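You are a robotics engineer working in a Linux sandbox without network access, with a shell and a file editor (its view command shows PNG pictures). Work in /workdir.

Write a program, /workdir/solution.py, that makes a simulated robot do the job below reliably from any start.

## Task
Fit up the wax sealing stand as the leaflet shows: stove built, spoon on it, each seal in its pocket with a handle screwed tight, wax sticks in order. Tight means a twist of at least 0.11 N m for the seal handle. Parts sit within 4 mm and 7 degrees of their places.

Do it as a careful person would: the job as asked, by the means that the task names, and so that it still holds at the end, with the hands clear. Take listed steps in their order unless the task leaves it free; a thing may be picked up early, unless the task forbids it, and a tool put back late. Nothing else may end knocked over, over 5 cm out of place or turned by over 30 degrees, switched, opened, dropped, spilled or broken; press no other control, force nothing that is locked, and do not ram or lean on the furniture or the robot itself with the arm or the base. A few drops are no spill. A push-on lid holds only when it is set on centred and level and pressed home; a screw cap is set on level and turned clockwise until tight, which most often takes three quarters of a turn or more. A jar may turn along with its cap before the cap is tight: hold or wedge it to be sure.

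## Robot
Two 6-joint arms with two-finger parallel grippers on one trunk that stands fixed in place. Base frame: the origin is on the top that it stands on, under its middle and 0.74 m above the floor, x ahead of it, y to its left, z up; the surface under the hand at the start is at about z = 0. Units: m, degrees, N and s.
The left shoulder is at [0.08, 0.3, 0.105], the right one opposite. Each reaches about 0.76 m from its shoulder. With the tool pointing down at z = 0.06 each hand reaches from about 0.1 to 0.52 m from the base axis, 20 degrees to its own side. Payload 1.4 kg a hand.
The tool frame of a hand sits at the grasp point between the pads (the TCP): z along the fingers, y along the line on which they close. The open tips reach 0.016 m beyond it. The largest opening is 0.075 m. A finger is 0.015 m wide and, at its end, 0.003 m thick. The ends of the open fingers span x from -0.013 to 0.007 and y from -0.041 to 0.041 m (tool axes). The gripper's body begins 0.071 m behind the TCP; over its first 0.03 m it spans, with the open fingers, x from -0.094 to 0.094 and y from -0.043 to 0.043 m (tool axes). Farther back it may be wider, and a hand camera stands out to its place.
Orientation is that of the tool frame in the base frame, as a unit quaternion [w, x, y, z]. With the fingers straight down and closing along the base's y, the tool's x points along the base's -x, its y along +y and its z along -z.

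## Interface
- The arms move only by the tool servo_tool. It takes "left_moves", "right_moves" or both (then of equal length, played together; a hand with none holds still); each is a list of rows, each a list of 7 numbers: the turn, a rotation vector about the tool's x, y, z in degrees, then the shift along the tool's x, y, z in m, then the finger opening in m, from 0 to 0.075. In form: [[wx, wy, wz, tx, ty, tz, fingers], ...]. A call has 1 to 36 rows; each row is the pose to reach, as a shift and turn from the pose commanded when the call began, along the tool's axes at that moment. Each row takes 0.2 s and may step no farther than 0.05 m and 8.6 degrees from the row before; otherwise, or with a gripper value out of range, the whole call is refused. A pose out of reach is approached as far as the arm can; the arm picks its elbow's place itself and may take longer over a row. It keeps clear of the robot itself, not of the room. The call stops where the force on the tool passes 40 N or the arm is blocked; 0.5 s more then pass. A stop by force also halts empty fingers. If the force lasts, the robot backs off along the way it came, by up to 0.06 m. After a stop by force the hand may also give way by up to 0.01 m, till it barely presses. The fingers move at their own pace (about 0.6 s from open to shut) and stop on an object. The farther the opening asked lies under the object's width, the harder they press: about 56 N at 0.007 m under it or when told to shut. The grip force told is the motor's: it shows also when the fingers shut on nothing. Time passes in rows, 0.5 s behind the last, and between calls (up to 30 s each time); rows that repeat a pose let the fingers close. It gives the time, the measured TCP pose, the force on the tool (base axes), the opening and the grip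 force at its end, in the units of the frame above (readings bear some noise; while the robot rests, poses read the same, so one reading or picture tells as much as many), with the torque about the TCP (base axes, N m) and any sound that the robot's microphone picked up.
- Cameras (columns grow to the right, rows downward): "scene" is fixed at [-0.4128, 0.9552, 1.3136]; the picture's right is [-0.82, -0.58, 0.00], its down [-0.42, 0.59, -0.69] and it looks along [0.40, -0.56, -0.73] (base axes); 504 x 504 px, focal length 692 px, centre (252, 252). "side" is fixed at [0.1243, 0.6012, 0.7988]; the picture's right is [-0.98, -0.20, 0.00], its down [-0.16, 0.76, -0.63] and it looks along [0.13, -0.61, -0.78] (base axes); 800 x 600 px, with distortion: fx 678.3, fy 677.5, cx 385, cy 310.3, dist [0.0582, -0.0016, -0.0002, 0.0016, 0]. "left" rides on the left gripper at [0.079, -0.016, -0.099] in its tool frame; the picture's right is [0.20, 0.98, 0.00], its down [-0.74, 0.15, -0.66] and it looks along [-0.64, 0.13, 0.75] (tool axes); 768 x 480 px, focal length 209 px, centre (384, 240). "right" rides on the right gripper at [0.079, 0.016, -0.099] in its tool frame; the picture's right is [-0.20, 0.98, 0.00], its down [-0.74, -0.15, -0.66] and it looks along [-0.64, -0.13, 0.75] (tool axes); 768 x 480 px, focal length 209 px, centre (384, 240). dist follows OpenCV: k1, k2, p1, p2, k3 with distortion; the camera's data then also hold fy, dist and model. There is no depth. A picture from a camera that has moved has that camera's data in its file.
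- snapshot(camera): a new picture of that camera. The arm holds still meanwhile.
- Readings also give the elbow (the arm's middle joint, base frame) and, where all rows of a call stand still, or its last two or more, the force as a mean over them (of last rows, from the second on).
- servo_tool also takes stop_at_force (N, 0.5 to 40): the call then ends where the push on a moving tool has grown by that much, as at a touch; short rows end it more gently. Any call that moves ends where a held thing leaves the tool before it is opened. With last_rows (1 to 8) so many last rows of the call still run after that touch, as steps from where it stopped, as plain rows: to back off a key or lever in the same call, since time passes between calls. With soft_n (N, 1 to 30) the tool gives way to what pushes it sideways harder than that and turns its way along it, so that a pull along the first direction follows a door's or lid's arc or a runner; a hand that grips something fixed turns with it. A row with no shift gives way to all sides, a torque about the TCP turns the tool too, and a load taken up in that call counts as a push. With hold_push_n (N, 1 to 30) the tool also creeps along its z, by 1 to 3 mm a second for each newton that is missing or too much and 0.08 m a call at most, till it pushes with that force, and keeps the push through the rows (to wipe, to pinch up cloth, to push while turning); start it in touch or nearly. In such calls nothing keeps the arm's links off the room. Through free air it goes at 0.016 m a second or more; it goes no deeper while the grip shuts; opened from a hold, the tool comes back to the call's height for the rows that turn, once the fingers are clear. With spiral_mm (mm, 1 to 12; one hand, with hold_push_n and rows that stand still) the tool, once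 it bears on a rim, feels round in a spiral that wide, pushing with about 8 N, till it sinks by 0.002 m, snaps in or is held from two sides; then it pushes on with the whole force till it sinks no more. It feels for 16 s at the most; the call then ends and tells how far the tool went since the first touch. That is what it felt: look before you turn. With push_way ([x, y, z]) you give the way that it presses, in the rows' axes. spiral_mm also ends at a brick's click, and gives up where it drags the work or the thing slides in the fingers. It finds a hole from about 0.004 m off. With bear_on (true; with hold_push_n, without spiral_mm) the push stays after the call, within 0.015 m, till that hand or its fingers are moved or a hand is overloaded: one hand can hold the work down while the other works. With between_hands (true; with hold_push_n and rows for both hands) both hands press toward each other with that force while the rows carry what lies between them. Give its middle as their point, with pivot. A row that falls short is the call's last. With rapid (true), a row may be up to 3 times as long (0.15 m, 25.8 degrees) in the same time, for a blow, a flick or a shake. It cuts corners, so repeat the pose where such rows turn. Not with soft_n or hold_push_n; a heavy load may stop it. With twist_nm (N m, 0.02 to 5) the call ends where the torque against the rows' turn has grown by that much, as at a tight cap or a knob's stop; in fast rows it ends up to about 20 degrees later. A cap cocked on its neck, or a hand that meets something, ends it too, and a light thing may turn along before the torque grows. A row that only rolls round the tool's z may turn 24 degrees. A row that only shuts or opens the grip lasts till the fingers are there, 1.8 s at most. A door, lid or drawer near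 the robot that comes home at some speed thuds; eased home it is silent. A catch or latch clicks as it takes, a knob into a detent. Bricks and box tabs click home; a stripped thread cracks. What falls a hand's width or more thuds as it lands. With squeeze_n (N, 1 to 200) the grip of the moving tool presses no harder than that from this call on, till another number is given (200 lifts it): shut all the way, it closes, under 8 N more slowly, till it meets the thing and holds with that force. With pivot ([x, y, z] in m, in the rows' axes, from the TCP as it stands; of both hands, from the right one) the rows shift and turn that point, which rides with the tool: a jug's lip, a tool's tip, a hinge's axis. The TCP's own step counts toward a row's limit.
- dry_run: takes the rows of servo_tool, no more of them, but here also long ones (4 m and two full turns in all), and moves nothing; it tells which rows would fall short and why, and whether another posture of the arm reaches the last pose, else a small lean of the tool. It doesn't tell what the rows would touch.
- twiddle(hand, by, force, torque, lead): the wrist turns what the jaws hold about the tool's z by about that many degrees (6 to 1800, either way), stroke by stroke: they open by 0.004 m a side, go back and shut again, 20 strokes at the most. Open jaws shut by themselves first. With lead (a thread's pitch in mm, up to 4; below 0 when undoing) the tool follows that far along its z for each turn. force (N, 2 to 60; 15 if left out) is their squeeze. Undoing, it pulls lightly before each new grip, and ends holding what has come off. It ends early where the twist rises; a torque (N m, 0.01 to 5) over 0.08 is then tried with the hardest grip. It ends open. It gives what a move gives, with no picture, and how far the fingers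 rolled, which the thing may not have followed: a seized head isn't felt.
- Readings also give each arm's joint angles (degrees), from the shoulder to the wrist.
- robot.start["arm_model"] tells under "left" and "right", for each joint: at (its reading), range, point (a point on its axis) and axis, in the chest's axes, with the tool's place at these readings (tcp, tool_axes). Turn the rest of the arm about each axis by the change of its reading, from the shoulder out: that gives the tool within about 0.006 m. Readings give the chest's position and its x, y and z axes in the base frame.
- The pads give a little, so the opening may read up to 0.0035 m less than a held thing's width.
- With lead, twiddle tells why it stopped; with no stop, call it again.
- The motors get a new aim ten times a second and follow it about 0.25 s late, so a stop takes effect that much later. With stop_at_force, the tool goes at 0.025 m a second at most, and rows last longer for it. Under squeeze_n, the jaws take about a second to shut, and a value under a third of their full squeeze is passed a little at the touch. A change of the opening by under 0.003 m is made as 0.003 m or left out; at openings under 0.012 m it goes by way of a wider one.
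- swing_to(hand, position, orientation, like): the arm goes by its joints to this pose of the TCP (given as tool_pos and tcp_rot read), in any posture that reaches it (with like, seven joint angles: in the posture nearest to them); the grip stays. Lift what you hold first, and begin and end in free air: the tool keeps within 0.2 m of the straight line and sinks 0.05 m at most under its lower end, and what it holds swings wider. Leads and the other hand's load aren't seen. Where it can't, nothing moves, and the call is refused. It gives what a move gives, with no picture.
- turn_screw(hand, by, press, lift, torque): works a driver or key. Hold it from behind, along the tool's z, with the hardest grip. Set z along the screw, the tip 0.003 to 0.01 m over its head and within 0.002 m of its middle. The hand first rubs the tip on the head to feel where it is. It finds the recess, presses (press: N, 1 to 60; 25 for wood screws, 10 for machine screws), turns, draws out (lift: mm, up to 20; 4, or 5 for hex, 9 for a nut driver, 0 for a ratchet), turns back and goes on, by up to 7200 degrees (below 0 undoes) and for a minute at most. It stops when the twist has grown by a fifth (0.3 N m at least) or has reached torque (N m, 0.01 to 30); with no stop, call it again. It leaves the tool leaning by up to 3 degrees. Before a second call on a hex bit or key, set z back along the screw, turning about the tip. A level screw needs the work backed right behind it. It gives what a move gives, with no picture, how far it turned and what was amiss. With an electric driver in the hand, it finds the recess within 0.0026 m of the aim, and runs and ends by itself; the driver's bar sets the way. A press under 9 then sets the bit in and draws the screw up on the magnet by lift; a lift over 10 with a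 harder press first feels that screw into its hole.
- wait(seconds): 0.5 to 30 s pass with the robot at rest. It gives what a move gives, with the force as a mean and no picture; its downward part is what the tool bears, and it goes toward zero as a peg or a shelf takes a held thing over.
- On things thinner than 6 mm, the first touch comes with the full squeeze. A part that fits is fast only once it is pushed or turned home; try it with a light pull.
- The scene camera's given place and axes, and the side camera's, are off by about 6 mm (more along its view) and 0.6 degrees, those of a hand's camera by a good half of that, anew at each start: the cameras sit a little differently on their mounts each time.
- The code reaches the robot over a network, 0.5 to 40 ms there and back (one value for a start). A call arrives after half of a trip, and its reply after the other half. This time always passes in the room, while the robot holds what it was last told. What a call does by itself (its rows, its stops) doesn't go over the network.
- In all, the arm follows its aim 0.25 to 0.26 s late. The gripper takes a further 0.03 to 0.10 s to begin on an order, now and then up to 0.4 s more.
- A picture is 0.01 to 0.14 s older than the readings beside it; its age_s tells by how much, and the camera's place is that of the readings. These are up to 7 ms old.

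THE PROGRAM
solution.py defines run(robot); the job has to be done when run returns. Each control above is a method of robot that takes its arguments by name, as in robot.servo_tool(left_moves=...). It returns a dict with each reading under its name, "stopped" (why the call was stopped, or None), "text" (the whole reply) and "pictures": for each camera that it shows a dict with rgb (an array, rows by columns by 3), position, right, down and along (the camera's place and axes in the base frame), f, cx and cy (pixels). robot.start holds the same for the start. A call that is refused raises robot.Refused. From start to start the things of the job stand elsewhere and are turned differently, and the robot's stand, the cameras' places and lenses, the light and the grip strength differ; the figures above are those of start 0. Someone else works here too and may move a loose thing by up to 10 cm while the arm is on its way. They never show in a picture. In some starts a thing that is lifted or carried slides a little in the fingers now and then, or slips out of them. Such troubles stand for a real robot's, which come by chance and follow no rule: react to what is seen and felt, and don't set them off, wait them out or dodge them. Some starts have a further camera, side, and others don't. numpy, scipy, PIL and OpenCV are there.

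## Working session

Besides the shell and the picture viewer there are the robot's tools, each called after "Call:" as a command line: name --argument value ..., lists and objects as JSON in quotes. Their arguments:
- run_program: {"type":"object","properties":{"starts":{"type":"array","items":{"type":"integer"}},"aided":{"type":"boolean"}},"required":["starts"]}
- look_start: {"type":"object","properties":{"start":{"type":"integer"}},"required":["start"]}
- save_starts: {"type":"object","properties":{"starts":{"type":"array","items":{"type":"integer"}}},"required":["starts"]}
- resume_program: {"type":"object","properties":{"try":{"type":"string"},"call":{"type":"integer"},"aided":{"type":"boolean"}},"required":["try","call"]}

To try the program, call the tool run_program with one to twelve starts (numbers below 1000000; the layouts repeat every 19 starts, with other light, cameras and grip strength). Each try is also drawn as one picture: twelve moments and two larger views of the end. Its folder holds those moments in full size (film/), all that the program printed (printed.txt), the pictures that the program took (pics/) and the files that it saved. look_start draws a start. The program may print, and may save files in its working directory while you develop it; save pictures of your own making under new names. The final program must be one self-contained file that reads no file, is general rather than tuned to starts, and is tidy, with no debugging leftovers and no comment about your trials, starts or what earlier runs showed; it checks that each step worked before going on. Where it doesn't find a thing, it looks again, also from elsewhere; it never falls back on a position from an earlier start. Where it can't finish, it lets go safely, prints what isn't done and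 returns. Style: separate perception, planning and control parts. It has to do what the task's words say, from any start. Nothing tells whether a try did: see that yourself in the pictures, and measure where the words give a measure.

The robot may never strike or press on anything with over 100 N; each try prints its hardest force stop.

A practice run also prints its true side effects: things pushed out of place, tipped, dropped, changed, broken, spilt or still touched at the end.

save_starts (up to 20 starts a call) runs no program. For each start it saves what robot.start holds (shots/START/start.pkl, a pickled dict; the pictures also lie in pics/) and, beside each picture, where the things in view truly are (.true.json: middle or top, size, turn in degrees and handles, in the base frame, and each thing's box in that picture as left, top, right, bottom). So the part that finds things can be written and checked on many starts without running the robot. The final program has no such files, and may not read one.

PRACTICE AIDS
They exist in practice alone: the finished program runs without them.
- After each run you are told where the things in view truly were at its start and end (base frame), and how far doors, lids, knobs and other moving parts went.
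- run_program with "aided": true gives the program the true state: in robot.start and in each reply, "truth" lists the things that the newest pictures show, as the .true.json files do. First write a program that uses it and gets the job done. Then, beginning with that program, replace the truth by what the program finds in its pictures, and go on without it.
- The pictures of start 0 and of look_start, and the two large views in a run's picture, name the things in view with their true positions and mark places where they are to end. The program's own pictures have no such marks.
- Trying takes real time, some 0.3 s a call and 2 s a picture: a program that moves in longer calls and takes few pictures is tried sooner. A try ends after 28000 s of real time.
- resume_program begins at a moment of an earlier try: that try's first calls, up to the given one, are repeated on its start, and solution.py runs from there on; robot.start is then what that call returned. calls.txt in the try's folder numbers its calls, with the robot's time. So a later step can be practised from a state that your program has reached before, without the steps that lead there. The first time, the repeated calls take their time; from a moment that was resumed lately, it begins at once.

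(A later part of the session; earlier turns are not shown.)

```bash
cd /workdir && cat src/00_head* src/01_dev* src/05_solid* src/10_things*
```

```text
"""Fit up the wax sealing stand as its leaflet shows.

All poses are 4x4 matrices in the cell frame: the origin lies on the table under the middle of the stand, x points
away from the robot, z up. Every hand-camera picture is located in that frame from the stand's edges and the board's
grid, which also calibrates the arms.

Parts of this file: geometry, the things of the job, perception, planning, control, the job's steps.
"""
import itertools
import re
from dataclasses import dataclass
from functools import cached_property

import cv2
import numpy as np
from scipy.linalg import block_diag
from scipy.spatial.transform import Rotation

# ======================================================================================================== geometry

X, Y, Z = np.eye(3)
rad, deg = np.radians, np.degrees


def unit(v):
    return v / (np.linalg.norm(v, axis=-1, keepdims=True) + 1e-12)


def wrap(angle, period=2 * np.pi):
    return (angle + period / 2) % period - period / 2


def rot(vector):
    """Rotation matrices of one or many rotation vectors."""
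    vector = np.asarray(vector, float)
    if vector.ndim == 1:
        return cv2.Rodrigues(vector)[0]
    angle, cross = np.linalg.norm(vector, axis=-1)[..., None, None], np.cross(np.eye(3), unit(vector)[..., None, :])
    return np.eye(3) + np.sin(angle) * cross + (1 - np.cos(angle)) * cross @ cross


def spin(axis, angle):
    return rot(np.multiply.outer(angle, axis))


def rotvec(matrix):
    return Rotation.from_matrix(matrix).as_rotvec()


def frame(position=(0, 0, 0), rotation=np.eye(3)):
    position, rotation = np.asarray(position, float), np.asarray(rotation, float)
    pose = np.zeros(np.broadcast_shapes(position.shape[:-1], rotation.shape[:-2]) + (4, 4))
    pose[..., :3, :3], pose[..., :3, 3], pose[..., 3, 3] = rotation, position, 1
    return pose


def level_frame(x, y, yaw):
    return frame((x, y, 0), spin(Z, yaw))


def inv(pose):
    return np.linalg.inv(pose)


def carry(pose, points):
    """Points given in a frame, seen from outside it."""
    origin = pose[..., None, :3, 3] if np.ndim(points) > 1 else pose[..., :3, 3]
    return np.asarray(points) @ np.swapaxes(pose[..., :3, :3], -1, -2) + origin


def shifted(pose, offset):
    return frame(pose[..., :3, 3] + offset, pose[..., :3, :3])


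def turned(pose, vector, about):
    return frame(about, rot(vector)) @ frame(-np.asarray(about)) @ pose


def nudged(pose, step):
    """The pose shifted by step[:3] and turned about its own origin by step[3:], both in outer axes."""
    return frame(pose[..., :3, 3] + step[:3], rot(step[3:]) @ pose[..., :3, :3])


def gap(pose, origin):
    """The step that nudges origin to pose."""
    return np.r_[pose[:3, 3] - origin[:3, 3], rotvec(pose[:3, :3] @ origin[:3, :3].T)]


def tool_pose(position, yaw=0.0, pitch=0.0, lean=0.0):
    """Fingers down; pitch swings them outward along the yaw direction, lean swings them sideways."""
    return frame(position, spin(Z, yaw) @ spin(X, lean) @ spin(Y, -np.asarray(pitch)) @ np.diag([-1.0, 1, -1]))


def heading(vector):
    return np.arctan2(vector[..., 1], vector[..., 0])


def angle_between(a, b):
    return np.arccos(np.clip(np.sum(unit(a) * unit(b), axis=-1), -1, 1))


def off_line(points, start, end):
    """How far points are from the line between two ends."""
    way = end - start
    shares = np.sum((points - start) * way, -1, keepdims=True) / np.sum(way * way, -1, keepdims=True)
    return np.linalg.norm(points - start - shares.clip(0, 1) * way, axis=-1)


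def ring(a, b=None, count=24, start=0.0):
    """Corners of a polygon on an ellipse, anticlockwise."""
    t = start + np.arange(count) * 2 * np.pi / count
    return np.c_[a * np.cos(t), (b or a) * np.sin(t)]


def rectangle(a, b=None):
    return np.array([[1, 1], [-1, 1], [-1, -1], [1, -1]]) * [a, b or a]


def at_height(corners, z):
    return np.c_[corners, np.full(len(corners), z)]


def along_edges(corners, step, closed=True, margin=0.0):
    """Points on a polyline's edges, about a step apart, and the directions there."""
    corners = np.asarray(corners, float)
    points, directions = [], []
    for a, b in zip(corners, np.roll(corners, -1, 0) if closed else corners[1:]):
        direction = unit(b - a)
        a, b = a + margin * direction, b - margin * direction
        count = max(1, round(np.linalg.norm(b - a) / step))
        points.append(a + np.outer((np.arange(count) + 0.5) / count, b - a))
        directions.append(np.tile(direction, (count, 1)))
    return np.vstack(points), np.vstack(directions)


def log(*a):
    with open('my.txt','a') as f: print(*a,file=f)
def fmt(g): return ' '.join('%.1f'%v for v in g[:3]*1e3)+' | '+' '.join('%.1f'%v for v in deg(g[3:]))
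def true_at(part,scene): return TRUE(part,scene)
def true_held(arm,pose): return HELD(arm,pose)
def now(job): return NOW(job)
def where():
    import traceback,sys
    return ' '.join('%s:%d'%(f.name,f.lineno) for f in traceback.extract_tb(sys.exc_info()[2]))
FORCE_WITNESS=False
np.set_printoptions(suppress=True,precision=1,linewidth=200)
class Solid:
    """A stack of rings with equal corner counts, bottom to top; each pair of rings spans a convex piece."""

    def __init__(self, rings, marks=()):
        """Marks are further outlines on the top (+1) or bottom (-1) face, as (corners, face)."""
        self.rings = np.array(rings, float)
        low, high = self.rings[:-1], self.rings[1:]
        sides = unit(np.cross(np.roll(high, -1, 1) - low, high - np.roll(low, -1, 1)))
        top = unit(np.cross(high[-1], np.roll(high[-1], -1, 0)).sum(0))
        normals = np.concatenate([sides, np.broadcast_to([top, -top], (len(sides), 2, 3))], 1)
        anchors = np.concatenate([low, high[:, :1], low[:, :1]], 1)
        self.planes = np.concatenate([normals, np.sum(normals * anchors, -1, keepdims=True)], -1)
        faces = np.concatenate([np.broadcast_to(-top, sides[:1].shape), sides, np.broadcast_to(top, sides[:1].shape)])
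        edges = [(self.rings, np.roll(self.rings, -1, 1), faces[:-1], faces[1:]), (low, high, np.roll(sides, 1, 1), sides)]
        edges += [(corners, np.roll(corners, -1, 0), np.tile(face * top, (len(corners), 1)), 0 * corners)
                  for corners, face in marks]
        self.edges = np.concatenate([np.stack(group, -2).reshape(-1, 4, 3) for group in edges])

    def crosses(self, points, eye):
        """Whether the lines from points to an eye pass through this solid."""
        heights = points @ self.planes[..., :3].reshape(-1, 3).T - self.planes[..., 3].ravel() + 3e-4
        rates = (eye - points) @ self.planes[..., :3].reshape(-1, 3).T
        shares = (-heights / np.where(rates == 0, 1e-12, rates)).reshape(len(points), *self.planes.shape[:2])
        leaving = rates.reshape(shares.shape) >= 0
        first, last = np.where(leaving, 0, shares).max(-1), np.where(leaving, shares, 1).min(-1)
        return (np.maximum(first, 0) < np.minimum(last, 1)).any(-1)

    def distance(self, points):
        """How far points are from this solid, at least; negative inside."""
        heights = points @ self.planes[..., :3].reshape(-1, 3).T - self.planes[..., 3].ravel()
        return heights.reshape(len(points), *self.planes.shape[:2]).max(-1).min(-1)


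def prism(corners, bottom, top, marks=()):
    return Solid([at_height(corners, bottom), at_height(corners, top)], marks)


def lathe(profile, marks=(), count=20, pose=np.eye(4)):
    """A solid of revolution from pairs of height and radius."""
    return Solid([carry(pose, at_height(ring(radius, count=count), z)) for z, radius in profile], marks)


class Shape:
    """Solids that move as one, with points sampled on their edges."""

    def __init__(self, *solids):
        self.solids = solids
        self.corners = np.vstack([solid.rings.reshape(-1, 3) for solid in solids])
        starts, ends, left, right = np.concatenate([solid.edges for solid in solids]).swapaxes(0, 1)
        lengths = np.linalg.norm(ends - starts, axis=1)
        counts = np.ceil(lengths / 0.003).astype(int)
        edge = np.repeat(np.arange(len(counts)), counts)
        shares = np.concatenate([(np.arange(count) + 0.5) / count for count in counts])
        self.points = starts[edge] + (ends - starts)[edge] * shares[:, None]
        self.directions, self.left, self.right = unit(ends - starts)[edge], left[edge], right[edge]
        self.sharp = np.sum(self.left * self.right, 1) < 0.65

    def crosses(self, points, eye):
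        return np.any([solid.crosses(points, eye) for solid in self.solids], 0)

    def distance(self, points):
        return np.min([solid.distance(points) for solid in self.solids], 0)

    def outline(self, eye):
        """The edge points that show from an eye, and the edges' directions."""
        sights = eye - self.points
        left, right = np.sum(self.left * sights, 1) > 0, np.sum(self.right * sights, 1) > 0
        shown = (left != right) | (left & right & self.sharp)
        shown &= np.abs(np.sum(unit(sights) * self.directions, 1)) < 0.93
        shown[shown] = ~self.crosses(self.points[shown], eye)
        return self.points[shown], self.directions[shown]


# =========================================================================================== the things of the job

STAND_AHEAD = np.array([0.38, 0.0])  # in the robot's frame: where the search for the stand begins
BOARD_TOP, STAND_TOP, RACK_TOP = 0.009, 0.039, 0.025
BOARD = rectangle(0.165, 0.38) + [-0.06, 0]
TABLE = rectangle(0.32, 0.53) + [-0.06, 0]  # as much of it as matters
STAND = rectangle(0.068, 0.14)
GRID = 0.02
STOVE = np.array([0.025, 0.04])
TRIPOD = ring(0.0265, count=3, start=rad(-90))
STICK_HOLES = {'red': np.array([-0.044, 0.112]), 'green': np.array([-0.044, 0.072]), 'blue': np.array([-0.044, 0.032])}
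POCKETS = {'square': np.array([0.036, -0.04]), 'hexagon': np.array([0.036, -0.106]), 'oval': np.array([-0.032, -0.073])}
SEAL_FACES = {'square': rectangle(0.011), 'hexagon': ring(0.0145, count=6, start=rad(30)), 'oval': ring(0.01, 0.0165, 20)}
OPENINGS = ([ring(0.0195) + STOVE] + [1.03 * SEAL_FACES[name] + POCKETS[name] for name in POCKETS]
            + [ring(0.0042, count=8) + STOVE + hole for hole in TRIPOD]
            + [rectangle(0.0058) + hole for hole in STICK_HOLES.values()])
RACK_XS, LEG_RACK_Y, STICK_RACK_Y = (-0.03, 0.015, 0.06), 0.2, 0.265
LYING = frame(rotation=spin(Y, np.pi / 2))

STAND_SHAPE = Shape(prism(STAND, BOARD_TOP, STAND_TOP),
                    prism(ring(0.003, count=8) + [0.025, 0.12], STAND_TOP, 0.077),
                    prism(rectangle(0.011, 0.003) + [0.025, 0.12], 0.077, 0.083),
                    *[prism(rectangle(0.002, 0.003) + [x, 0.12], 0.083, 0.093) for x in (0.016, 0.034)])
FITTINGS_SHAPE = Shape(prism(rectangle(0.015, 0.008) + [-0.145, 0.1], 0, 0.015),
                       *[prism(rectangle(0.058, 0.013) + [0.015, y], 0, RACK_TOP) for y in (LEG_RACK_Y, STICK_RACK_Y)],
                       *[prism(ring(0.003, count=6) + [x, -0.27], 0, 0.016) for x in (-0.06, 0, 0.06)])
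BOARD_SHAPE = Shape(prism(BOARD, 0, BOARD_TOP), *FITTINGS_SHAPE.solids)
BOARD_LABEL = rectangle(0.02, 0.06) + [-0.205, 0.305]
LEAFLET_FOOT, LEAFLET_TOP, LEAFLET_BACK = np.array([0.12, 0, 0]), np.array([0.272, 0, 0.265]), 0.32
LEAFLET_WIDTH, LEAFLET_PLAY, LEAFLET_DRAWING = 0.42, 0.07, np.array([-0.172, -0.032])  # the dark view from above, in y
UNSEEN_SHAPE = Shape(prism(TABLE, 0, 0.036), prism(rectangle(0.058, 0.045) + [0.015, 0.233], 0, 0.1))
SURROUNDS_SHAPE = Shape(*[prism(rectangle(0.5, 0.05) + [-0.1, y], 0, 0.6) for y in (-0.63, 0.63)])  # never looked at
ROBOT_SHAPE = Shape(prism(ring(0.06, count=12), 0, 0.07), prism(ring(0.03, count=8), 0, 0.5),
                    *[prism(rectangle(0.045, 0.1) + [0.06, y], 0, 0.02) for y in (-0.3, 0.3)],
                    *[prism(ring(0.06, count=8) + [0.065, y], 0, 0.15) for y in (-0.3, 0.3)])


def leaflet_shape(width):
    rows = np.linspace(LEAFLET_FOOT, LEAFLET_TOP, 40)
    return Shape(Solid([at_height(rectangle((LEAFLET_BACK - x) / 2, width / 2) + [(LEAFLET_BACK + x) / 2, 0], z)
                        for x, _, z in rows]))


# Colours against the board's, as the logarithms of red over green, green, and blue over green: means and spreads.
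COLOURS = {'board': ([0, 0, 0], [0.06, 0.35, 0.06]), 'white': ([0.24, 0.45, -0.21], [0.06, 0.3, 0.08]),
           'walnut': ([0.49, -0.66, -0.37], [0.08, 0.35, 0.1]), 'brass': ([0.5, -0.2, -0.93], [0.16, 0.5, 0.28]),
           'copper': ([0.78, -0.5, -0.59], [0.2, 0.6, 0.19]), 'beech': ([0.45, 0.1, -0.48], [0.08, 0.3, 0.1]),
           'black': ([0.2, -0.75, -0.1], [0.06, 0.35, 0.06]), 'maroon': ([0.85, -0.75, -0.15], [0.18, 0.3, 0.09]),
           'red': ([1.34, -0.98, -0.14], [0.25, 0.35, 0.13]), 'green': ([-0.4, -0.51, -0.49], [0.26, 0.3, 0.12]),
           'blue': ([-0.15, -0.51, 0.43], [0.19, 0.3, 0.14])}
AKIN = [{'red', 'maroon'}, {'copper', 'beech'}, {'copper', 'brass'}]  # easily taken for each other
TINT = {name: number for number, name in enumerate([*COLOURS, 'rim', 'hidden'])}

FULL_OPENING = 0.075
# A fingertip's outline as the hand camera sees it, and the finger's hull: tool x, distance outward of the pad, tool z.
FINGER_OUTLINE = 1e-3 * np.array([[-22.6, -0.4, -6.9], [-3.5, -0.9, 13.9], [6.5, -0.5, 14.9], [7.5, 1.7, 14.2],
                                  [7.6, 6.4, -12.5], [7.7, 16.3, -36.5]])
FINGER_HULLS = [1e-3 * np.array([[-3.5, 0, 14.5], [7.5, 0, 14.8], [7.5, 1.8, 14.4], [7.6, 6.4, -12.5], [7.6, 0, -12.5],
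                                 [-27, 0, -12.5]]),
                1e-3 * np.array([[7.6, 6.4, -12.5], [7.6, 0, -12.5], [-27, 0, -12.5], [8, 0, -66], [8, 30, -66],
                                 [-70, 0, -66], [-70, 30, -66]])]
BODY_HULL = np.array(list(itertools.product((-0.08, 0.0), (-0.06, 0.06), (-0.064, -0.1))))


def on_finger(points, side, opening):
    return np.c_[points[:, 0], side * (points[:, 1] + opening / 2), points[:, 2]]


def finger_points(depths):
    """Points on a finger's pad and on its back, at depths along the tool's z."""
    knots = [-0.066, -0.0365, -0.0125, 0.015]
    points = []
    for z in depths:
        rear, thick = np.interp(z, knots, [-0.07, -0.047, -0.027, -0.0035]), np.interp(z, knots, [0.03, 0.0163, 0.0064, 0.002])
        points += [(x, w, z) for x in np.linspace(rear, 0.0076, int((0.0076 - rear) / 0.007) + 2) for w in (0, thick)]
    return np.array(points)


def block_points(low, high, step=0.02):
    axes = [np.linspace(a, b, int((b - a) / step) + 2) for a, b in zip(low, high)]
    points = np.array(list(itertools.product(*axes)))
    return points[((points == low) | (points == high)).any(1)]


FINGER = finger_points([0.015, 0.01, 0.004, -0.003, -0.0125, -0.023, -0.0365, -0.05])
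HAND = np.vstack([block_points([-0.09, -0.052, -0.1], [0.008, 0.052, -0.068]),
                  block_points([-0.074, -0.03, -0.19], [-0.014, 0.03, -0.12], 0.035),
                  block_points([0.068, -0.03, -0.128], [0.105, 0.03, -0.088], 0.025)])
WRIST = block_points([-0.03, -0.03, -0.03], [0.08, 0.03, 0.1], 0.04)
# Balls (x, y, z, radius) that the robot keeps clear of its own body: the camera, the gripper's body, the fingers.
HAND_BALLS = np.array([(0.088, 0, -0.107, 0.03)] + [(x, y, -0.08, 0.03) for x in (-0.085, -0.04, 0.005) for y in (-0.045, 0, 0.045)]
                      + [(x, side * y, z, 0.005) for side in (-1, 1)
                         for x, y, z in [(0.005, 0.04, 0.012), (0.008, 0.05, -0.03), (-0.03, 0.045, -0.02)]])


@dataclass
class Grasps:
    tools: np.ndarray  # tool poses in the part's frame
    widths: np.ndarray
    costs: np.ndarray

    def __add__(self, other):
        return Grasps(*(np.concatenate(pair) for pair in zip(vars(self).values(), vars(other).values())))

    def __getitem__(self, index):
        return Grasps(self.tools[index], self.widths[index], self.costs[index])


def pinches(places, width, reach, rise, pitches=range(-20, 41, 10), cost=0.0):
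    """Grasps at places whose y is the closing line and whose z is up. The fingertips come down to reach under a place,
    and the pads bear up to rise over it."""
    pad = finger_points(np.linspace(0.015, -0.03, 46))[::2]
    tools = []
    for pitch in rad(pitches):
        points = carry(tool_pose((0, 0, 0), 0, pitch), pad)
        bearing = points[points[:, 2] <= points[:, 2].min() + reach + rise]
        tools.append(tool_pose((-bearing[:, 0].mean(), 0, -reach - points[:, 2].min()), 0, pitch))
    tools = (np.reshape(places, (-1, 1, 4, 4)) @ np.array(tools)).reshape(-1, 4, 4)
    return Grasps(tools, np.full(len(tools), width), np.full(len(tools), cost))


ROUND = 24  # so many turns stand for all turns of a round part


def turns(count, start=0.0):
    return frame(rotation=spin(Z, start + np.arange(count) * 2 * np.pi / count))


def raised(z):
    return frame((0, 0, z))


def sideways(count, start=0.0):
    """Places on a part that lies on its side, either way round."""
    return turns(count, start)[:, None] @ inv(LYING) @ turns(2)


@dataclass(eq=False)
class Kind:
    """A kind of part. Its frame lies at the middle of its foot, as it stands in the finished stand."""
    name: str
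    shape: Shape
    symmetry: np.ndarray  # turns that leave it looking the same
    grasps: Grasps
    rests: np.ndarray     # its poses on level ground, the usual one first
    spots: np.ndarray     # points in it, each with the tint that shows there
    squeeze: float = 40
    rack: float = None    # the y of the rack in which it is stored
    roller: np.ndarray = None  # a point on the axis along its x about which it can roll between the pads

    @cached_property
    def middle(self):
        return carry(self.symmetry, (self.shape.corners.min(0) + self.shape.corners.max(0)) / 2).mean(0)

    @cached_property
    def reach(self):
        """How far it stands out from each axis through its middle."""
        return np.linalg.norm(np.cross((self.shape.corners - self.middle)[:, None], np.eye(3)), axis=2).max(0)

    @property
    def stores(self):
        return frame(np.reshape([(x, self.rack, BOARD_TOP) for x in RACK_XS if self.rack], (-1, 3)))

    @cached_property
    def ups(self):
        """The directions in the part that point up when it rests on level ground."""
        return (self.rests[:, None] @ self.symmetry)[..., 2, :3].reshape(-1, 3)

    def lean(self, poses):
        """How far poses are tilted out of a level rest."""
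        return np.arccos(np.clip((poses[..., 2, :3] @ self.ups.T).max(-1), -1, 1))

    def aligned(self, pose, like):
        """Of the poses in which it looks as it does in one, the nearest to another."""
        turn = inv(pose) @ like
        angle = np.arctan2(turn[1, 0] - turn[0, 1], turn[0, 0] + turn[1, 1])
        left = 0 if len(self.symmetry) == ROUND else wrap(angle, 2 * np.pi / len(self.symmetry))
        return pose @ frame(rotation=spin(Z, angle - left))

    def near(self, pose, other, shift, turn):
        """Whether two poses agree within a shift of the middle and a turn in degrees."""
        miss = gap(self.aligned(pose, other) @ frame(self.middle), other @ frame(self.middle))
        return np.linalg.norm(miss[:3]) < shift and np.linalg.norm(miss[3:]) < rad(turn)


def resting(shape, *tilts):
    """Poses on the ground z = 0 with the middle over the origin, for turns given as rotation vectors in degrees."""
    middle, rotations = (shape.corners.min(0) + shape.corners.max(0)) / 2, rot(rad(tilts))
    return np.array([frame(np.r_[-(turn @ middle)[:2], -(shape.corners @ turn[2]).min()], turn) for turn in rotations])


def spots(**groups):
    return np.vstack([np.c_[points, np.full(len(points), TINT[colour])] for colour, points in groups.items()])


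def hoops(*profile, count=4):
    """Points on rings, given as pairs of height and radius."""
    return np.vstack([at_height(ring(radius, count=count, start=k), z) for k, (z, radius) in enumerate(profile)])


def tea_light():
    shape = Shape(lathe([(0, 0.019), (0.0148, 0.019)], count=28))
    return Kind('tea light', shape, turns(ROUND), pinches(raised(0.0115) @ turns(ROUND), 0.038, 0.004, 0.004),
                resting(shape, (0, 0, 0)), spots(white=hoops((0.0145, 0.0155), (0.0145, 0.008), count=7),
                                                 rim=hoops((0.0148, 0.0187), count=16)), 15)


def stove_leg():
    shape = Shape(lathe([(0, 0.004), (0.061, 0.004)], count=12),
                  lathe([(0.061, 0.0023), (0.065, 0.002), (0.069, 0.0005)], count=8))
    grasps = (pinches(raised(0.05) @ turns(ROUND), 0.008, 0.01, 0.01, range(0, 41, 10))
              + pinches(raised(0.048) @ sideways(ROUND), 0.008, 0.0032, 0.002, range(-40, 1, 10), 0.5))
    return Kind('stove leg', shape, turns(ROUND), grasps, resting(shape, (0, 90, 0), (0, 0, 0)),
                spots(brass=np.outer(np.linspace(0.003, 0.06, 16), Z)), 40, LEG_RACK_Y)


def stove_plate():
    corners = np.vstack([corner + 0.0077 * ring(1, count=12, start=heading(corner) - rad(60))[:5] for corner in TRIPOD])
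    holes = [ring(0.0132)] + [ring(0.0027, count=8) + corner for corner in TRIPOD]
    shape = Shape(prism(corners, 0, 0.008, [(at_height(hole, 0.008), 1) for hole in holes]))
    across = turns(3)[:, None] @ frame((0, -0.0066, 0.004)) @ turns(2)
    return Kind('stove plate', shape, turns(3), pinches(across, 0.055, 0.0032, 0.004, range(-10, 31, 10)),
                resting(shape, (0, 0, 0)), spots(black=at_height(along_edges(0.88 * corners, 0.009)[0], 0.006)))


def seal(name, count, width, start):
    shape = Shape(prism(SEAL_FACES[name], 0, 0.018), lathe([(0.018, 0.003), (0.027, 0.003)], count=10))
    grasps = (pinches(raised(0.014) @ turns(count, start), width, 0.004, 0.004)
              + pinches(raised(0.023) @ turns(ROUND), 0.006, 0.004, 0.004, range(-10, 31, 10), 0.6)
              + pinches(raised(0.012) @ sideways(count), np.ptp(SEAL_FACES[name][:, 1]), 0.004, 0.004, range(-50, -19, 10), 1))
    return Kind(f'{name} seal', shape, turns(count), grasps, resting(shape, (0, 0, 0), (0, 90, 0)),
                spots(brass=np.vstack([at_height(along_edges(0.8 * SEAL_FACES[name], 0.009)[0][::1 + 2 * (count == 2)], z)
                                       for z in (0.003, 0.016)] + [[0.021 * Z, 0.025 * Z]])))


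def seal_handle():
    profile = [(14, 7), (18, 6.3), (26, 6.9), (36, 8.9), (46, 11.7), (55, 12.9), (62, 11.9), (67.5, 9), (70.7, 4)]
    shape = Shape(lathe([(0, 0.008), (0.014, 0.008)], [(at_height(ring(0.004, count=10), 0), -1)], 16),
                  lathe(1e-3 * np.array(profile), count=16))
    grasps = (pinches(raised(0.055) @ turns(ROUND), 0.026, 0.008, 0.004, range(0, 41, 10))
              + pinches(raised(0.055) @ sideways(ROUND), 0.026, 0.008, 0.004, range(-40, 41, 10)))
    return Kind('seal handle', shape, turns(ROUND), grasps, resting(shape, (0, 84, 0), (0, 0, 0)),
                spots(brass=hoops((0.003, 0.005), (0.01, 0.005)),
                      maroon=hoops((0.02, 0.004), (0.032, 0.006), (0.044, 0.009), (0.055, 0.01), (0.066, 0.006))))


def melting_spoon():
    shape = Shape(lathe([(0, 0.004), (0.006, 0.0086), (0.012, 0.0107)]),
                  lathe([(0.012, 0.017), (0.0135, 0.017)], [(at_height(ring(0.0114), 0.0135), 1)]),
                  prism(rectangle(0.015, 0.0025) + [0.03, 0], 0.012, 0.0135),
                  lathe([(0.045, 0.0048), (0.048, 0.006), (0.098, 0.006), (0.102, 0.0036)], count=12,
                        pose=raised(0.0117) @ LYING))
    along = frame([(x, 0, 0.0117) for x in (0.056, 0.064)])[:, None, None]
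    rolls = frame(rotation=spin(X, rad(np.arange(-40, 41, 10))))[:, None]
    return Kind('melting spoon', shape, turns(1), pinches(along @ rolls @ turns(2), 0.012, 0.005, 0.002),
                resting(shape, (0, 3.4, 0)),
                spots(copper=np.vstack([hoops((0.013, 0.014), count=10), [(x, 0, 0.013) for x in (0.022, 0.03, 0.038)]]),
                      beech=carry(raised(0.0117) @ LYING, hoops(*[(z, 0.003) for z in np.linspace(0.049, 0.098, 7)], count=2))),
                roller=0.0117 * Z)


def wax_stick(colour):
    shape = Shape(prism(rectangle(0.0053), 0, 0.09))
    grasps = (pinches(raised(0.076) @ turns(4), 0.011, 0.01, 0.01, range(0, 41, 10))
              + pinches(raised(0.07) @ sideways(4), 0.011, 0.0045, 0.003, range(-40, 1, 10), 0.5))
    return Kind(f'{colour} wax stick', shape, turns(4), grasps, resting(shape, (0, 90, 0), (0, 0, 0)),
                spots(**{colour: np.vstack([at_height(rectangle(0.004), z) for z in np.linspace(0.02, 0.087, 5)])}), 25, STICK_RACK_Y)


TEA_LIGHT, LEG, PLATE, HANDLE, SPOON = tea_light(), stove_leg(), stove_plate(), seal_handle(), melting_spoon()
SEALS = {'square': seal('square', 4, 0.022, 0), 'hexagon': seal('hexagon', 6, 0.025, rad(30)),
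         'oval': seal('oval', 2, 0.02, rad(90))}
STICKS = {colour: wax_stick(colour) for colour in STICK_HOLES}


class Trouble(Exception):
    """A step did not go as planned."""


class Refusal(Trouble):
    """A move was not begun."""


@dataclass(eq=False)
class Seat:
    """A part's place in the stand's frame, and the way into it."""
    pose: np.ndarray
    depth: float       # how far the part sinks from the first touch on
    tilt: float = 0.0  # the lean at which its leading edge is slid home; negative where it goes over a stud
    leads: tuple = tuple(range(0, 360, 30))  # the directions in which it can be slid, in degrees
    thread: float = 0.0  # how far it is then screwed down

    def snapped(self, kind, pose):
        """The pose in this seat that a pose comes close to; None if there is none."""
        exact = kind.aligned(shifted(self.pose, np.clip(pose[2, 3] - self.pose[2, 3], -self.thread, 0) * Z), pose)
        return exact if kind.near(pose, exact, 0.0025, 6 if self.thread else 4.5) else None


@dataclass(eq=False)
class Part:
    kind: Kind
    pose: np.ndarray = None  # in the cell, or in the stand's frame if it has a seat; None while it is held or lost
    seat: Seat = None
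    last: np.ndarray = None  # its pose in the cell when it was lost
    tight: bool = False


def sunk(place, depth, tilt, *leads):
    return Seat(frame((*place, STAND_TOP - depth)), depth, rad(tilt), *leads)


DIAGONALS = (45, 135, 225, 315)
LIGHT_SEAT = sunk(STOVE, 0.006, 5)
LEG_SEATS = [sunk(STOVE + hole, 0.0195, 10) for hole in TRIPOD]
PLATE_SEAT = Seat(frame((*STOVE, 0.0808)), 0.008)
SEAL_SEATS = {name: sunk(POCKETS[name], 0.0078, 8, leads)
              for name, leads in [('square', DIAGONALS), ('hexagon', range(30, 360, 60)), ('oval', (90, 270))]}
HANDLE_SEATS = {name: Seat(seat.pose @ raised(0.022), 0.005, -rad(8), thread=0.004) for name, seat in SEAL_SEATS.items()}
THREAD_PITCH = 0.001
SPOON_SEAT = Seat(frame((*STOVE, 0.0775), spin(Z, np.pi / 2)), 0.012)
STICK_SEATS = {colour: sunk(hole, 0.02, 8, DIAGONALS) for colour, hole in STICK_HOLES.items()}
```

```bash
cd /workdir && cat src/20_picture.py src/30_fit.py
```

```text
# ====================================================================================================== perception

class Picture:
    """A hand camera's picture, with the camera's pose in the cell and in the tool."""

    def __init__(self, data, mount, opening):
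        self.rgb = cv2.GaussianBlur(data['rgb'].astype(np.float32), (0, 0), 0.6)
        self.focal, self.centre = data['f'], np.array([data['cx'], data['cy']]) - 0.5
        self.size = np.array(self.rgb.shape[1::-1])
        self.mount, self.opening, self.pose = mount, opening, None
        self.blueness = (self.rgb[..., 2] - self.rgb[..., 0]) / (self.rgb.mean(2) + 10)
        self.brightness = np.log(self.rgb[..., 0] + self.rgb[..., 1] + 16)
        self.hand = np.zeros(self.rgb.shape[:2], np.uint8)
        for side, hull in itertools.product((-1, 1), FINGER_HULLS):
            self.fill(self.hand, self.project(on_finger(hull, side, opening), mount))
        self.fill(self.hand, self.project(BODY_HULL, mount))
        self.free = cv2.erode(1 - self.hand, np.ones((9, 9)))

    @staticmethod
    def fill(mask, pixels):
        corners = np.clip(pixels * 16, -1e6, 1e6).round().astype(np.int32)
        cv2.fillConvexPoly(mask, cv2.convexHull(corners), 1, shift=4)

    def project(self, points, pose=None):
        pose = self.pose if pose is None else pose
        local = (points - pose[..., None, :3, 3]) @ pose[..., :3, :3]
        return self.focal * local[..., :2] / np.maximum(local[..., 2:], 1e-3) + self.centre

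    def silhouette(self, bodies, pose=None):
        """The mask of the pixels that shapes at poses cover."""
        pose = self.pose if pose is None else pose
        mask = np.zeros_like(self.hand)
        for shape, place in bodies:
            for solid in shape.solids:
                corners = carry(place, solid.rings.reshape(-1, 3))
                if ((corners - pose[:3, 3]) @ pose[:3, 2]).max() > 0.01:
                    self.fill(mask, self.project(corners, pose))
        return mask

    def leave_out(self, hulls):
        """Take no notice of the pixels that some convex things cover."""
        mask = np.zeros_like(self.hand)
        for hull in hulls:
            self.fill(mask, self.project(hull))
        self.free &= cv2.erode(1 - mask, np.ones((5, 5)))

    def patch(self, corners):
        """The mask of the pixels that a flat convex outline covers."""
        points, mask = along_edges(corners, 0.002)[0], np.zeros_like(self.hand)
        points = points[(points - self.pose[:3, 3]) @ self.pose[:3, 2] > 0.005]
        if len(points):
            self.fill(mask, self.project(points))
        return mask > 0

    @cached_property
    def tints(self):
        """Each pixel's colour class, and whether an edge runs there."""
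        logs = np.log(self.rgb + 6)
        features = logs - logs[..., 1:2] * np.float32([1, 0, 1])
        board = self.patch(at_height(BOARD, BOARD_TOP)) & (self.blueness > 0.1) & (self.free > 0)
        features -= np.median(features[board] if board.any() else features[self.free > 0], 0)
        costs = [np.square((features - np.float32(mean)) / np.float32(spread)).sum(2) + np.float32(2 * np.log(spread).sum())
                 for mean, spread in COLOURS.values()]
        tints, edges = np.argmin(costs, 0), cv2.morphologyEx(self.brightness, cv2.MORPH_GRADIENT, np.ones((3, 3))) > 0.12
        return np.where(edges & (tints == TINT['white']), TINT['rim'], tints).astype(np.uint8), edges

    def sharpness(self, points):
        """How well the picture shows some points: most of them, near, and from above."""
        rays = points - self.pose[:3, 3]
        shown = self.within(self.free, self.project(points)) & ~STAND_SHAPE.solids[0].crosses(points, self.pose[:3, 3])
        return shown.mean() ** 2 * np.sqrt(np.clip(-unit(rays)[:, 2], 0, 1)).mean() / np.linalg.norm(rays, axis=1).mean()

    def rays(self, pixels):
        return np.c_[(pixels - self.centre) / self.focal, np.ones(len(pixels))]

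    def on_level(self, pixels, z):
        """Where the rays through pixels meet a level plane."""
        rays = self.rays(pixels) @ self.pose[:3, :3].T
        return self.pose[:3, 3] + rays * (z - self.pose[2, 3]) / np.minimum(rays[:, 2:], -1e-3)

    def within(self, mask, pixels):
        index = pixels.round().astype(int)
        inside = ((index > 4) & (index < self.size - 5)).all(1)
        inside[inside] = mask[index[inside, 1], index[inside, 0]] > 0
        return inside

    def shows(self, points, distance, poses=None):
        """Which points the camera sees from well above and within a distance, here or at each of other poses."""
        poses = self.pose if poses is None else poses
        eyes = np.broadcast_to(poses[..., None, :3, 3], poses.shape[:-2] + points.shape)
        rays, pixels = points - eyes, self.project(points, poses)
        shown = (np.linalg.norm(rays, axis=-1) < distance) & (unit(rays)[..., 2] < -0.68)
        shown[shown] = self.within(cv2.erode(self.free, np.ones((31, 31)), borderValue=0), pixels[shown])
        if shown.any():
            shown[shown] = ~STAND_SHAPE.solids[0].crosses((eyes + rays)[shown], eyes[shown])
        return shown

    def edge_frames(self, points, directions, pose):
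        """Pixels of edge points, the edges' directions in the picture, and pixels per metre along them."""
        pixels = self.project(points, pose)
        tangents = (self.project(points + 1e-4 * directions, pose) - pixels) / 1e-4
        return pixels, unit(tangents), np.linalg.norm(tangents, axis=1)

    def misfit(self, pose, points, seen, normals):
        """Pixel distances of points from their seen edges, and how a nudge of the camera changes them."""
        offsets = points - pose[:3, 3]
        local = offsets @ pose[:3, :3]
        plane = local[:, :2] / local[:, 2:]
        slope = np.c_[normals, -np.sum(normals * plane, 1)] * (self.focal / local[:, 2:]) @ pose[:3, :3].T
        return np.sum((self.focal * plane + self.centre - seen) * normals, 1), -np.c_[slope, np.cross(offsets, slope)]


def sharpest(pictures, kind, pose):
    """The few pictures that show a part at a pose best."""
    return sorted(pictures, key=lambda picture: -picture.sharpness(carry(pose, kind.spots[:, :3])))[:4]


def normals_of(tangents):
    return np.c_[tangents[:, 1], -tangents[:, 0]]


def profiles(image, pixels, tangents, across, along=(-0.8, 0.0, 0.8)):
    """The image's values across edges, averaged along them: edge x place x channel."""
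    along = np.broadcast_to(along, (len(pixels), np.shape(along)[-1]))
    places = (pixels[:, None, None] + tangents[:, None, None] * along[:, :, None, None]
              + normals_of(tangents)[:, None, None] * across[:, None]).astype(np.float32)
    values = cv2.remap(image, places.reshape(len(pixels), -1, 2), None, cv2.INTER_LINEAR, None, cv2.BORDER_REPLICATE)
    return values.reshape(places.shape[:3] + (-1,)).mean(1)


def peaks(places, strengths):
    """Place and height of each row's peak; the height is 0 where the row only rises toward an end."""
    k = np.clip(strengths.argmax(1), 1, strengths.shape[1] - 2)
    before, top, after = (strengths[np.arange(len(k)), k + i] for i in (-1, 0, 1))
    fraction = np.clip(0.5 * (before - after) / np.minimum(before - 2 * top + after, -1e-9), -1, 1)
    return places[k] + fraction * (places[1] - places[0]), np.where(top >= np.maximum(before, after), top, 0)


def find_steps(image, pixels, tangents, reach, relative=True):
    """The strongest colour step across each predicted edge: its pixel and its strength."""
    across = np.arange(-reach - 1, reach + 1.01, 0.5)
    values = profiles(image, pixels, tangents, across)
    steps = np.linalg.norm(values[:, 2:] - values[:, :-2], axis=2)
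    offsets, strengths = peaks(across[1:-1], steps / (values.mean((1, 2))[:, None] + 15) if relative else steps)
    return pixels + normals_of(tangents) * offsets[:, None], strengths


def find_lines(image, pixels, tangents, reach, lengths):
    """The brightest thin line across each predicted one: its pixel and its strength."""
    across = np.arange(-reach - 2.5, reach + 2.51, 0.5)
    values = profiles(image, pixels, tangents, across, np.outer(lengths, np.linspace(-0.5, 0.5, 11)))[..., 0]
    left, right = values[:, 4:-4] - values[:, :-8], values[:, 4:-4] - values[:, 8:]
    offsets, strengths = peaks(across[4:-4], 0.5 * np.minimum(left, right) + 0.25 * (left + right))
    return pixels + normals_of(tangents) * offsets[:, None], strengths


def robust_weights(errors, reach):
    scale = max(reach, 0.4)
    return 1 / (1 + (errors / scale) ** 2) ** (2 if scale < 1 else 1) / max(scale, 0.6) ** 2


def fit_mount(pictures, mount):
    """Where the camera truly sits in the tool, from the outlines of the open fingers."""
    outlines = [along_edges(on_finger(FINGER_OUTLINE, side, pictures[0].opening)[::side], 0.003, False, 0.0005)
                for side in (-1, 1)]
    points, directions = (np.vstack(column) for column in zip(*outlines))
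    mean = np.mean([picture.rgb for picture in pictures], 0)
    picture = pictures[0]

    def contrast(pose):
        pixels, tangents, _ = picture.edge_frames(points, directions, pose)
        values = profiles(mean, pixels, tangents, np.array([-2.5, 2.5]), [0.0])
        return np.minimum(np.linalg.norm(values[:, 0] - values[:, 1], axis=1), 30).sum()

    spread = np.linspace(-0.008, 0.008, 9)
    mount = max((shifted(mount, step) for step in itertools.product(spread, spread, 1.2 * spread)), key=contrast)
    for reach in (4, 3, 2, 2):
        pixels, tangents, _ = picture.edge_frames(points, directions, mount)
        seen, strengths = find_steps(mean, pixels, tangents, reach)
        for _ in range(3):
            errors, slopes = picture.misfit(mount, points, seen, normals_of(tangents))
            weighted = slopes[:, :3].T * (robust_weights(errors, reach / 4) * (strengths > 0.04))
            mount = shifted(mount, -np.linalg.solve(weighted @ slopes[:, :3] + 1e4 * np.eye(3), weighted @ errors))
    return mount


class Landmarks:
    """The edges of the stand and the board and the board's grid lines, by which pictures are located.
    The stand is loose on the board, so its x, y and turn are estimated along with each picture."""

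    OPENING, RIM, BORDER, LINE = range(4)

    def __init__(self):
        groups = [(along_edges(at_height(corners, STAND_TOP), 0.004), self.OPENING) for corners in OPENINGS]
        groups.append((along_edges(at_height(STAND, STAND_TOP), 0.008, margin=0.01), self.RIM))
        groups.append((along_edges(at_height(BOARD, BOARD_TOP), 0.012), self.BORDER))
        xs, ys = np.arange(-0.21, 0.1, GRID), np.arange(-0.36, 0.37, GRID)
        lines = [[(x, ys[0]), (x, ys[-1])] for x in xs] + [[(xs[0], y), (xs[-1], y)] for y in ys]
        groups += [(along_edges(at_height(line, BOARD_TOP), GRID, False), self.LINE) for line in lines]
        self.points, self.directions = (np.vstack([group[0][i] for group in groups]) for i in (0, 1))
        self.kinds = np.concatenate([np.full(len(group[0][0]), group[1]) for group in groups])
        self.stand, self.stand_doubt = np.zeros(3), np.zeros((3, 3))

    def doubt_stand(self, shift):
        self.stand_doubt = self.stand_doubt + np.diag([shift, shift, shift / 0.1]) ** 2

    def placed(self, stand):
        return np.where(self.kinds[:, None] <= self.RIM, carry(level_frame(*stand), self.points), self.points)

    def match(self, picture, pose, stand, reach, bare, mat):
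        """Which landmarks are in view, the pixels where they are seen, their normals, and whether they were found."""
        points, kinds = self.placed(stand), self.kinds
        pixels, tangents, scale = picture.edge_frames(points, self.directions, pose)
        rays = points - pose[:3, 3]
        distance = np.linalg.norm(rays, axis=1)
        crossing = pose[:3, 3] + rays * (STAND_TOP - pose[2, 3]) / np.minimum(rays[:, 2:], -1e-3)
        behind = (np.abs(carry(inv(level_frame(*stand)), [crossing, points])[..., :2]) < STAND[0]).all(2).any(0)
        across = np.cross(self.directions, Z)
        spacing = np.abs(np.sum((picture.project(points + GRID * across, pose) - pixels) * normals_of(tangents), 1))
        usable = (picture.within(bare, pixels) & (rays @ pose[:3, 2] > 0.02) & (distance < 0.4)
                  & (-rays[:, 2] > 0.2 * distance) & ~(behind & (kinds >= self.BORDER))
                  & ((kinds != self.RIM) | (np.sum(rays * across, 1) > 0))
                  & ((kinds != self.LINE) | (picture.within(mat, pixels) & (spacing > max(8, 2 * reach)))))
        seen, found = pixels.copy(), np.zeros(len(points), bool)
        chosen = usable & (kinds <= self.RIM)
        if chosen.any():
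            seen[chosen], strengths = find_steps(picture.rgb, pixels[chosen], tangents[chosen], reach)
            found[chosen] = strengths > 0.08
        chosen = usable & (kinds == self.BORDER)
        if chosen.any():
            seen[chosen], strengths = find_steps(picture.blueness, pixels[chosen], tangents[chosen], reach, False)
            found[chosen] = strengths > 0.04
        chosen = usable & (kinds == self.LINE)
        if chosen.any():
            seen[chosen], strengths = find_lines(picture.brightness, pixels[chosen], tangents[chosen], reach,
                                                 0.75 * GRID * scale[chosen])
            found[chosen] = (strengths > 0.006) & (strengths < 0.2)
        return usable, seen[usable], normals_of(tangents[usable]), found[usable]

    def locate(self, picture, guess, covariance, bodies):
        """The step from the guess to the camera's pose and the information on it; None if too few landmarks agree."""
        bare = picture.free & cv2.erode(1 - picture.silhouette(bodies, guess), np.ones((7, 7)))
        mat = cv2.erode((picture.blueness > 0.12).astype(np.uint8), np.ones((7, 7)))
        self.doubt_stand(0.0001)
        covariance = block_diag(covariance, self.stand_doubt)
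        stiffness, draws = np.linalg.inv(covariance), np.random.default_rng(0)
        vague = np.diag(covariance) @ np.repeat([1, 0.04, 0.5, 0], [3, 3, 2, 1]) > 0.004 ** 2
        results = []
        for attempt in range(12 if vague else 1):
            step = draws.multivariate_normal(np.zeros(9), covariance) * (attempt > 0)
            for reach in (8, 6, 4, 3, 3) if vague else (5, 3, 2):
                usable, seen, normals, found = self.match(picture, nudged(guess, step[:6]), self.stand + step[6:],
                                                          reach, bare, mat)
                for scale in (reach / 2, reach / 4, reach / 6):
                    points, kinds = self.placed(self.stand + step[6:])[usable], self.kinds[usable]
                    errors, slopes = picture.misfit(nudged(guess, step[:6]), points, seen, normals)
                    by_stand = -np.c_[slopes[:, :2], np.cross(points, slopes[:, :3])[:, 2]]
                    slopes = np.c_[slopes, by_stand * (kinds[:, None] <= self.RIM)]
                    weighted = slopes.T * (robust_weights(errors, scale) * found / 4)
                    information = weighted @ slopes
                    step = step - np.linalg.solve(information + stiffness, weighted @ errors + stiffness @ step)
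            counts = np.bincount(kinds[found & (np.abs(errors) < 0.7)], minlength=4)
            results.append((counts @ [2, 2, 2, 1] - 2 * step @ stiffness @ step, step, information + stiffness, counts))
        _, step, information, picture.counts = max(results, key=lambda result: result[0])
        if picture.counts.sum() < 30:
            return None
        left = np.linalg.inv(information)
        self.stand, self.stand_doubt = self.stand + step[6:], left[6:, 6:]
        return step[:6], np.linalg.inv(left[:6, :6]) - stiffness[:6, :6]

    @staticmethod
    def search(picture, guess, spread):
        """A rough camera pose, from the patches of brown stand and blue board alone."""
        pixels = np.mgrid[0:picture.size[0]:9, 0:picture.size[1]:9].reshape(2, -1).T
        rays = picture.rays(pixels)
        keep = picture.within(picture.free, pixels) & (unit(rays) @ guess[2, :3] < -0.35)
        rays, blueness = rays[keep], picture.blueness[pixels[keep, 1], pixels[keep, 0]]
        blue, brown = blueness > 0.1, blueness < -0.3

        def agreement(step):
            pose = nudged(guess, step)
            directions = rays @ pose[:3, :3].T
            slopes = directions[:, :2] / directions[:, 2:]
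            top, foot = (pose[:2, 3] + slopes * (z - pose[2, 3]) for z in (STAND_TOP, BOARD_TOP))
            stand = (np.abs(top) < STAND[0]).all(1) | (np.abs(foot) < STAND[0]).all(1)
            board = ((foot < BOARD[0]) & (foot > BOARD[2])).all(1) & ~stand
            return (np.sum(board == blue) + np.sum(stand == brown)) / (2 * len(rays))

        draws, mean, covariance = np.random.default_rng(0), np.zeros(6), np.diag(np.square(spread))
        for _ in range(14):
            steps = draws.multivariate_normal(mean, covariance, 250)
            scores = np.array([agreement(step) - 0.001 * np.sum((step / spread) ** 2) for step in steps])
            elite = steps[np.argsort(-scores)[:30]]
            mean, covariance = elite.mean(0), 0.25 * covariance + np.cov(elite.T)
        return nudged(guess, mean), agreement(mean)


def doubt(shift, turn, axes=np.eye(3), lever=(0, 0, 0)):
    """A pose's covariance from spreads (m, degrees) along axes, turning about a point at lever from its origin."""
    turns = axes * rad(turn)
    root = np.block([[axes * shift, np.cross(lever, turns.T).T], [np.zeros((3, 3)), turns]])
    return root @ root.T


def match_edges(shape, pose, picture, camera, reach, screens):
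    """A shape's edge points in view, the pixels where they are seen, their normals and their strengths."""
    points, directions = shape.outline(carry(inv(pose), camera[:3, 3]))
    outer = carry(pose, points)
    pixels, tangents, _ = picture.edge_frames(outer, directions @ pose[:3, :3].T, camera)
    shown = picture.within(picture.free, pixels) & ((outer - camera[:3, 3]) @ camera[:3, 2] > 0.02)
    for screen, place in screens:
        if shown.any():
            shown[shown] = ~screen.crosses(carry(inv(place), outer[shown]), carry(inv(place), camera[:3, 3]))
    if not shown.any():
        return points[shown], pixels[shown], pixels[shown], np.zeros(0)
    seen, strengths = find_steps(picture.rgb, pixels[shown], tangents[shown], reach)
    return points[shown], seen, normals_of(tangents[shown]), strengths


@dataclass
class Fit:
    pose: np.ndarray
    covariance: np.ndarray
    count: int      # edge points in view
    support: float  # the share of them that the pictures bear out


def fit_shape(shape, guess, covariance, views, screens=(), reaches=(4, 3, 2, 1.5), start=None):
    """Fit a shape's edges to views, given as pictures with camera poses; screens are shapes that may hide it."""
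    stiffness, pose = np.linalg.inv(covariance), guess if start is None else start
    for reach in reaches:
        matches = [match_edges(shape, pose, picture, camera, reach, screens) for picture, camera in views]
        strengths = np.concatenate([match[3] for match in matches])
        for scale in (reach / 2, reach / 3, reach / 4):
            errors, slopes = zip(*[picture.misfit(camera, carry(pose, points), seen, normals)
                                   for (picture, camera), (points, seen, normals, _) in zip(views, matches)])
            errors, slopes = np.concatenate(errors), -np.vstack(slopes)[:, :3]
            levers = np.vstack([match[0] for match in matches]) @ pose[:3, :3].T
            slopes = np.c_[slopes, np.cross(levers, slopes)]
            weighted = slopes.T * (robust_weights(errors, scale) * np.clip(strengths / 0.15 - 0.3, 0, 1) / 6)
            information = weighted @ slopes + stiffness
            pose = nudged(pose, -np.linalg.solve(information, weighted @ errors + stiffness @ gap(pose, guess)))
    borne_out = np.clip(strengths / 0.1 - 0.4, 0, 1) * np.exp(-(errors / 0.9) ** 2)
    return Fit(pose, np.linalg.inv(information), len(errors), borne_out.sum() / (len(errors) + 3))


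def fit_in_hand(kind, pose, views, screens, tries):
    """Fit a held part, all in the tool's frame: where it was, or from some tries as if it had slid between the pads."""
    def attempt(slide, turn, **options):
        covariance = doubt([slide, 0.0003, slide], [0.5, turn, 0.5], lever=-pose[:3, 3])
        if kind.roller is not None:
            covariance += doubt([0] * 3, [2 * turn, 0, 0], pose[:3, :3], pose[:3, :3] @ kind.roller)
        if options:
            options['start'] = nudged(options['start'], draws.multivariate_normal(np.zeros(6), covariance / 2))
        return fit_shape(kind.shape, pose, covariance, views, screens, **options)

    kept = best = attempt(0.0007, 1.5)
    draws = np.random.default_rng(0)
    for _ in range(tries * (kept.support < 0.7)):
        fit = attempt(0.004, 8, start=best.pose, reaches=(8, 5, 3, 2, 1.5))
        best = fit if fit.support > best.support and fit.count > 0.7 * kept.count else best
    return best if best.support > kept.support + 0.1 / len(views) ** 2 else kept
```

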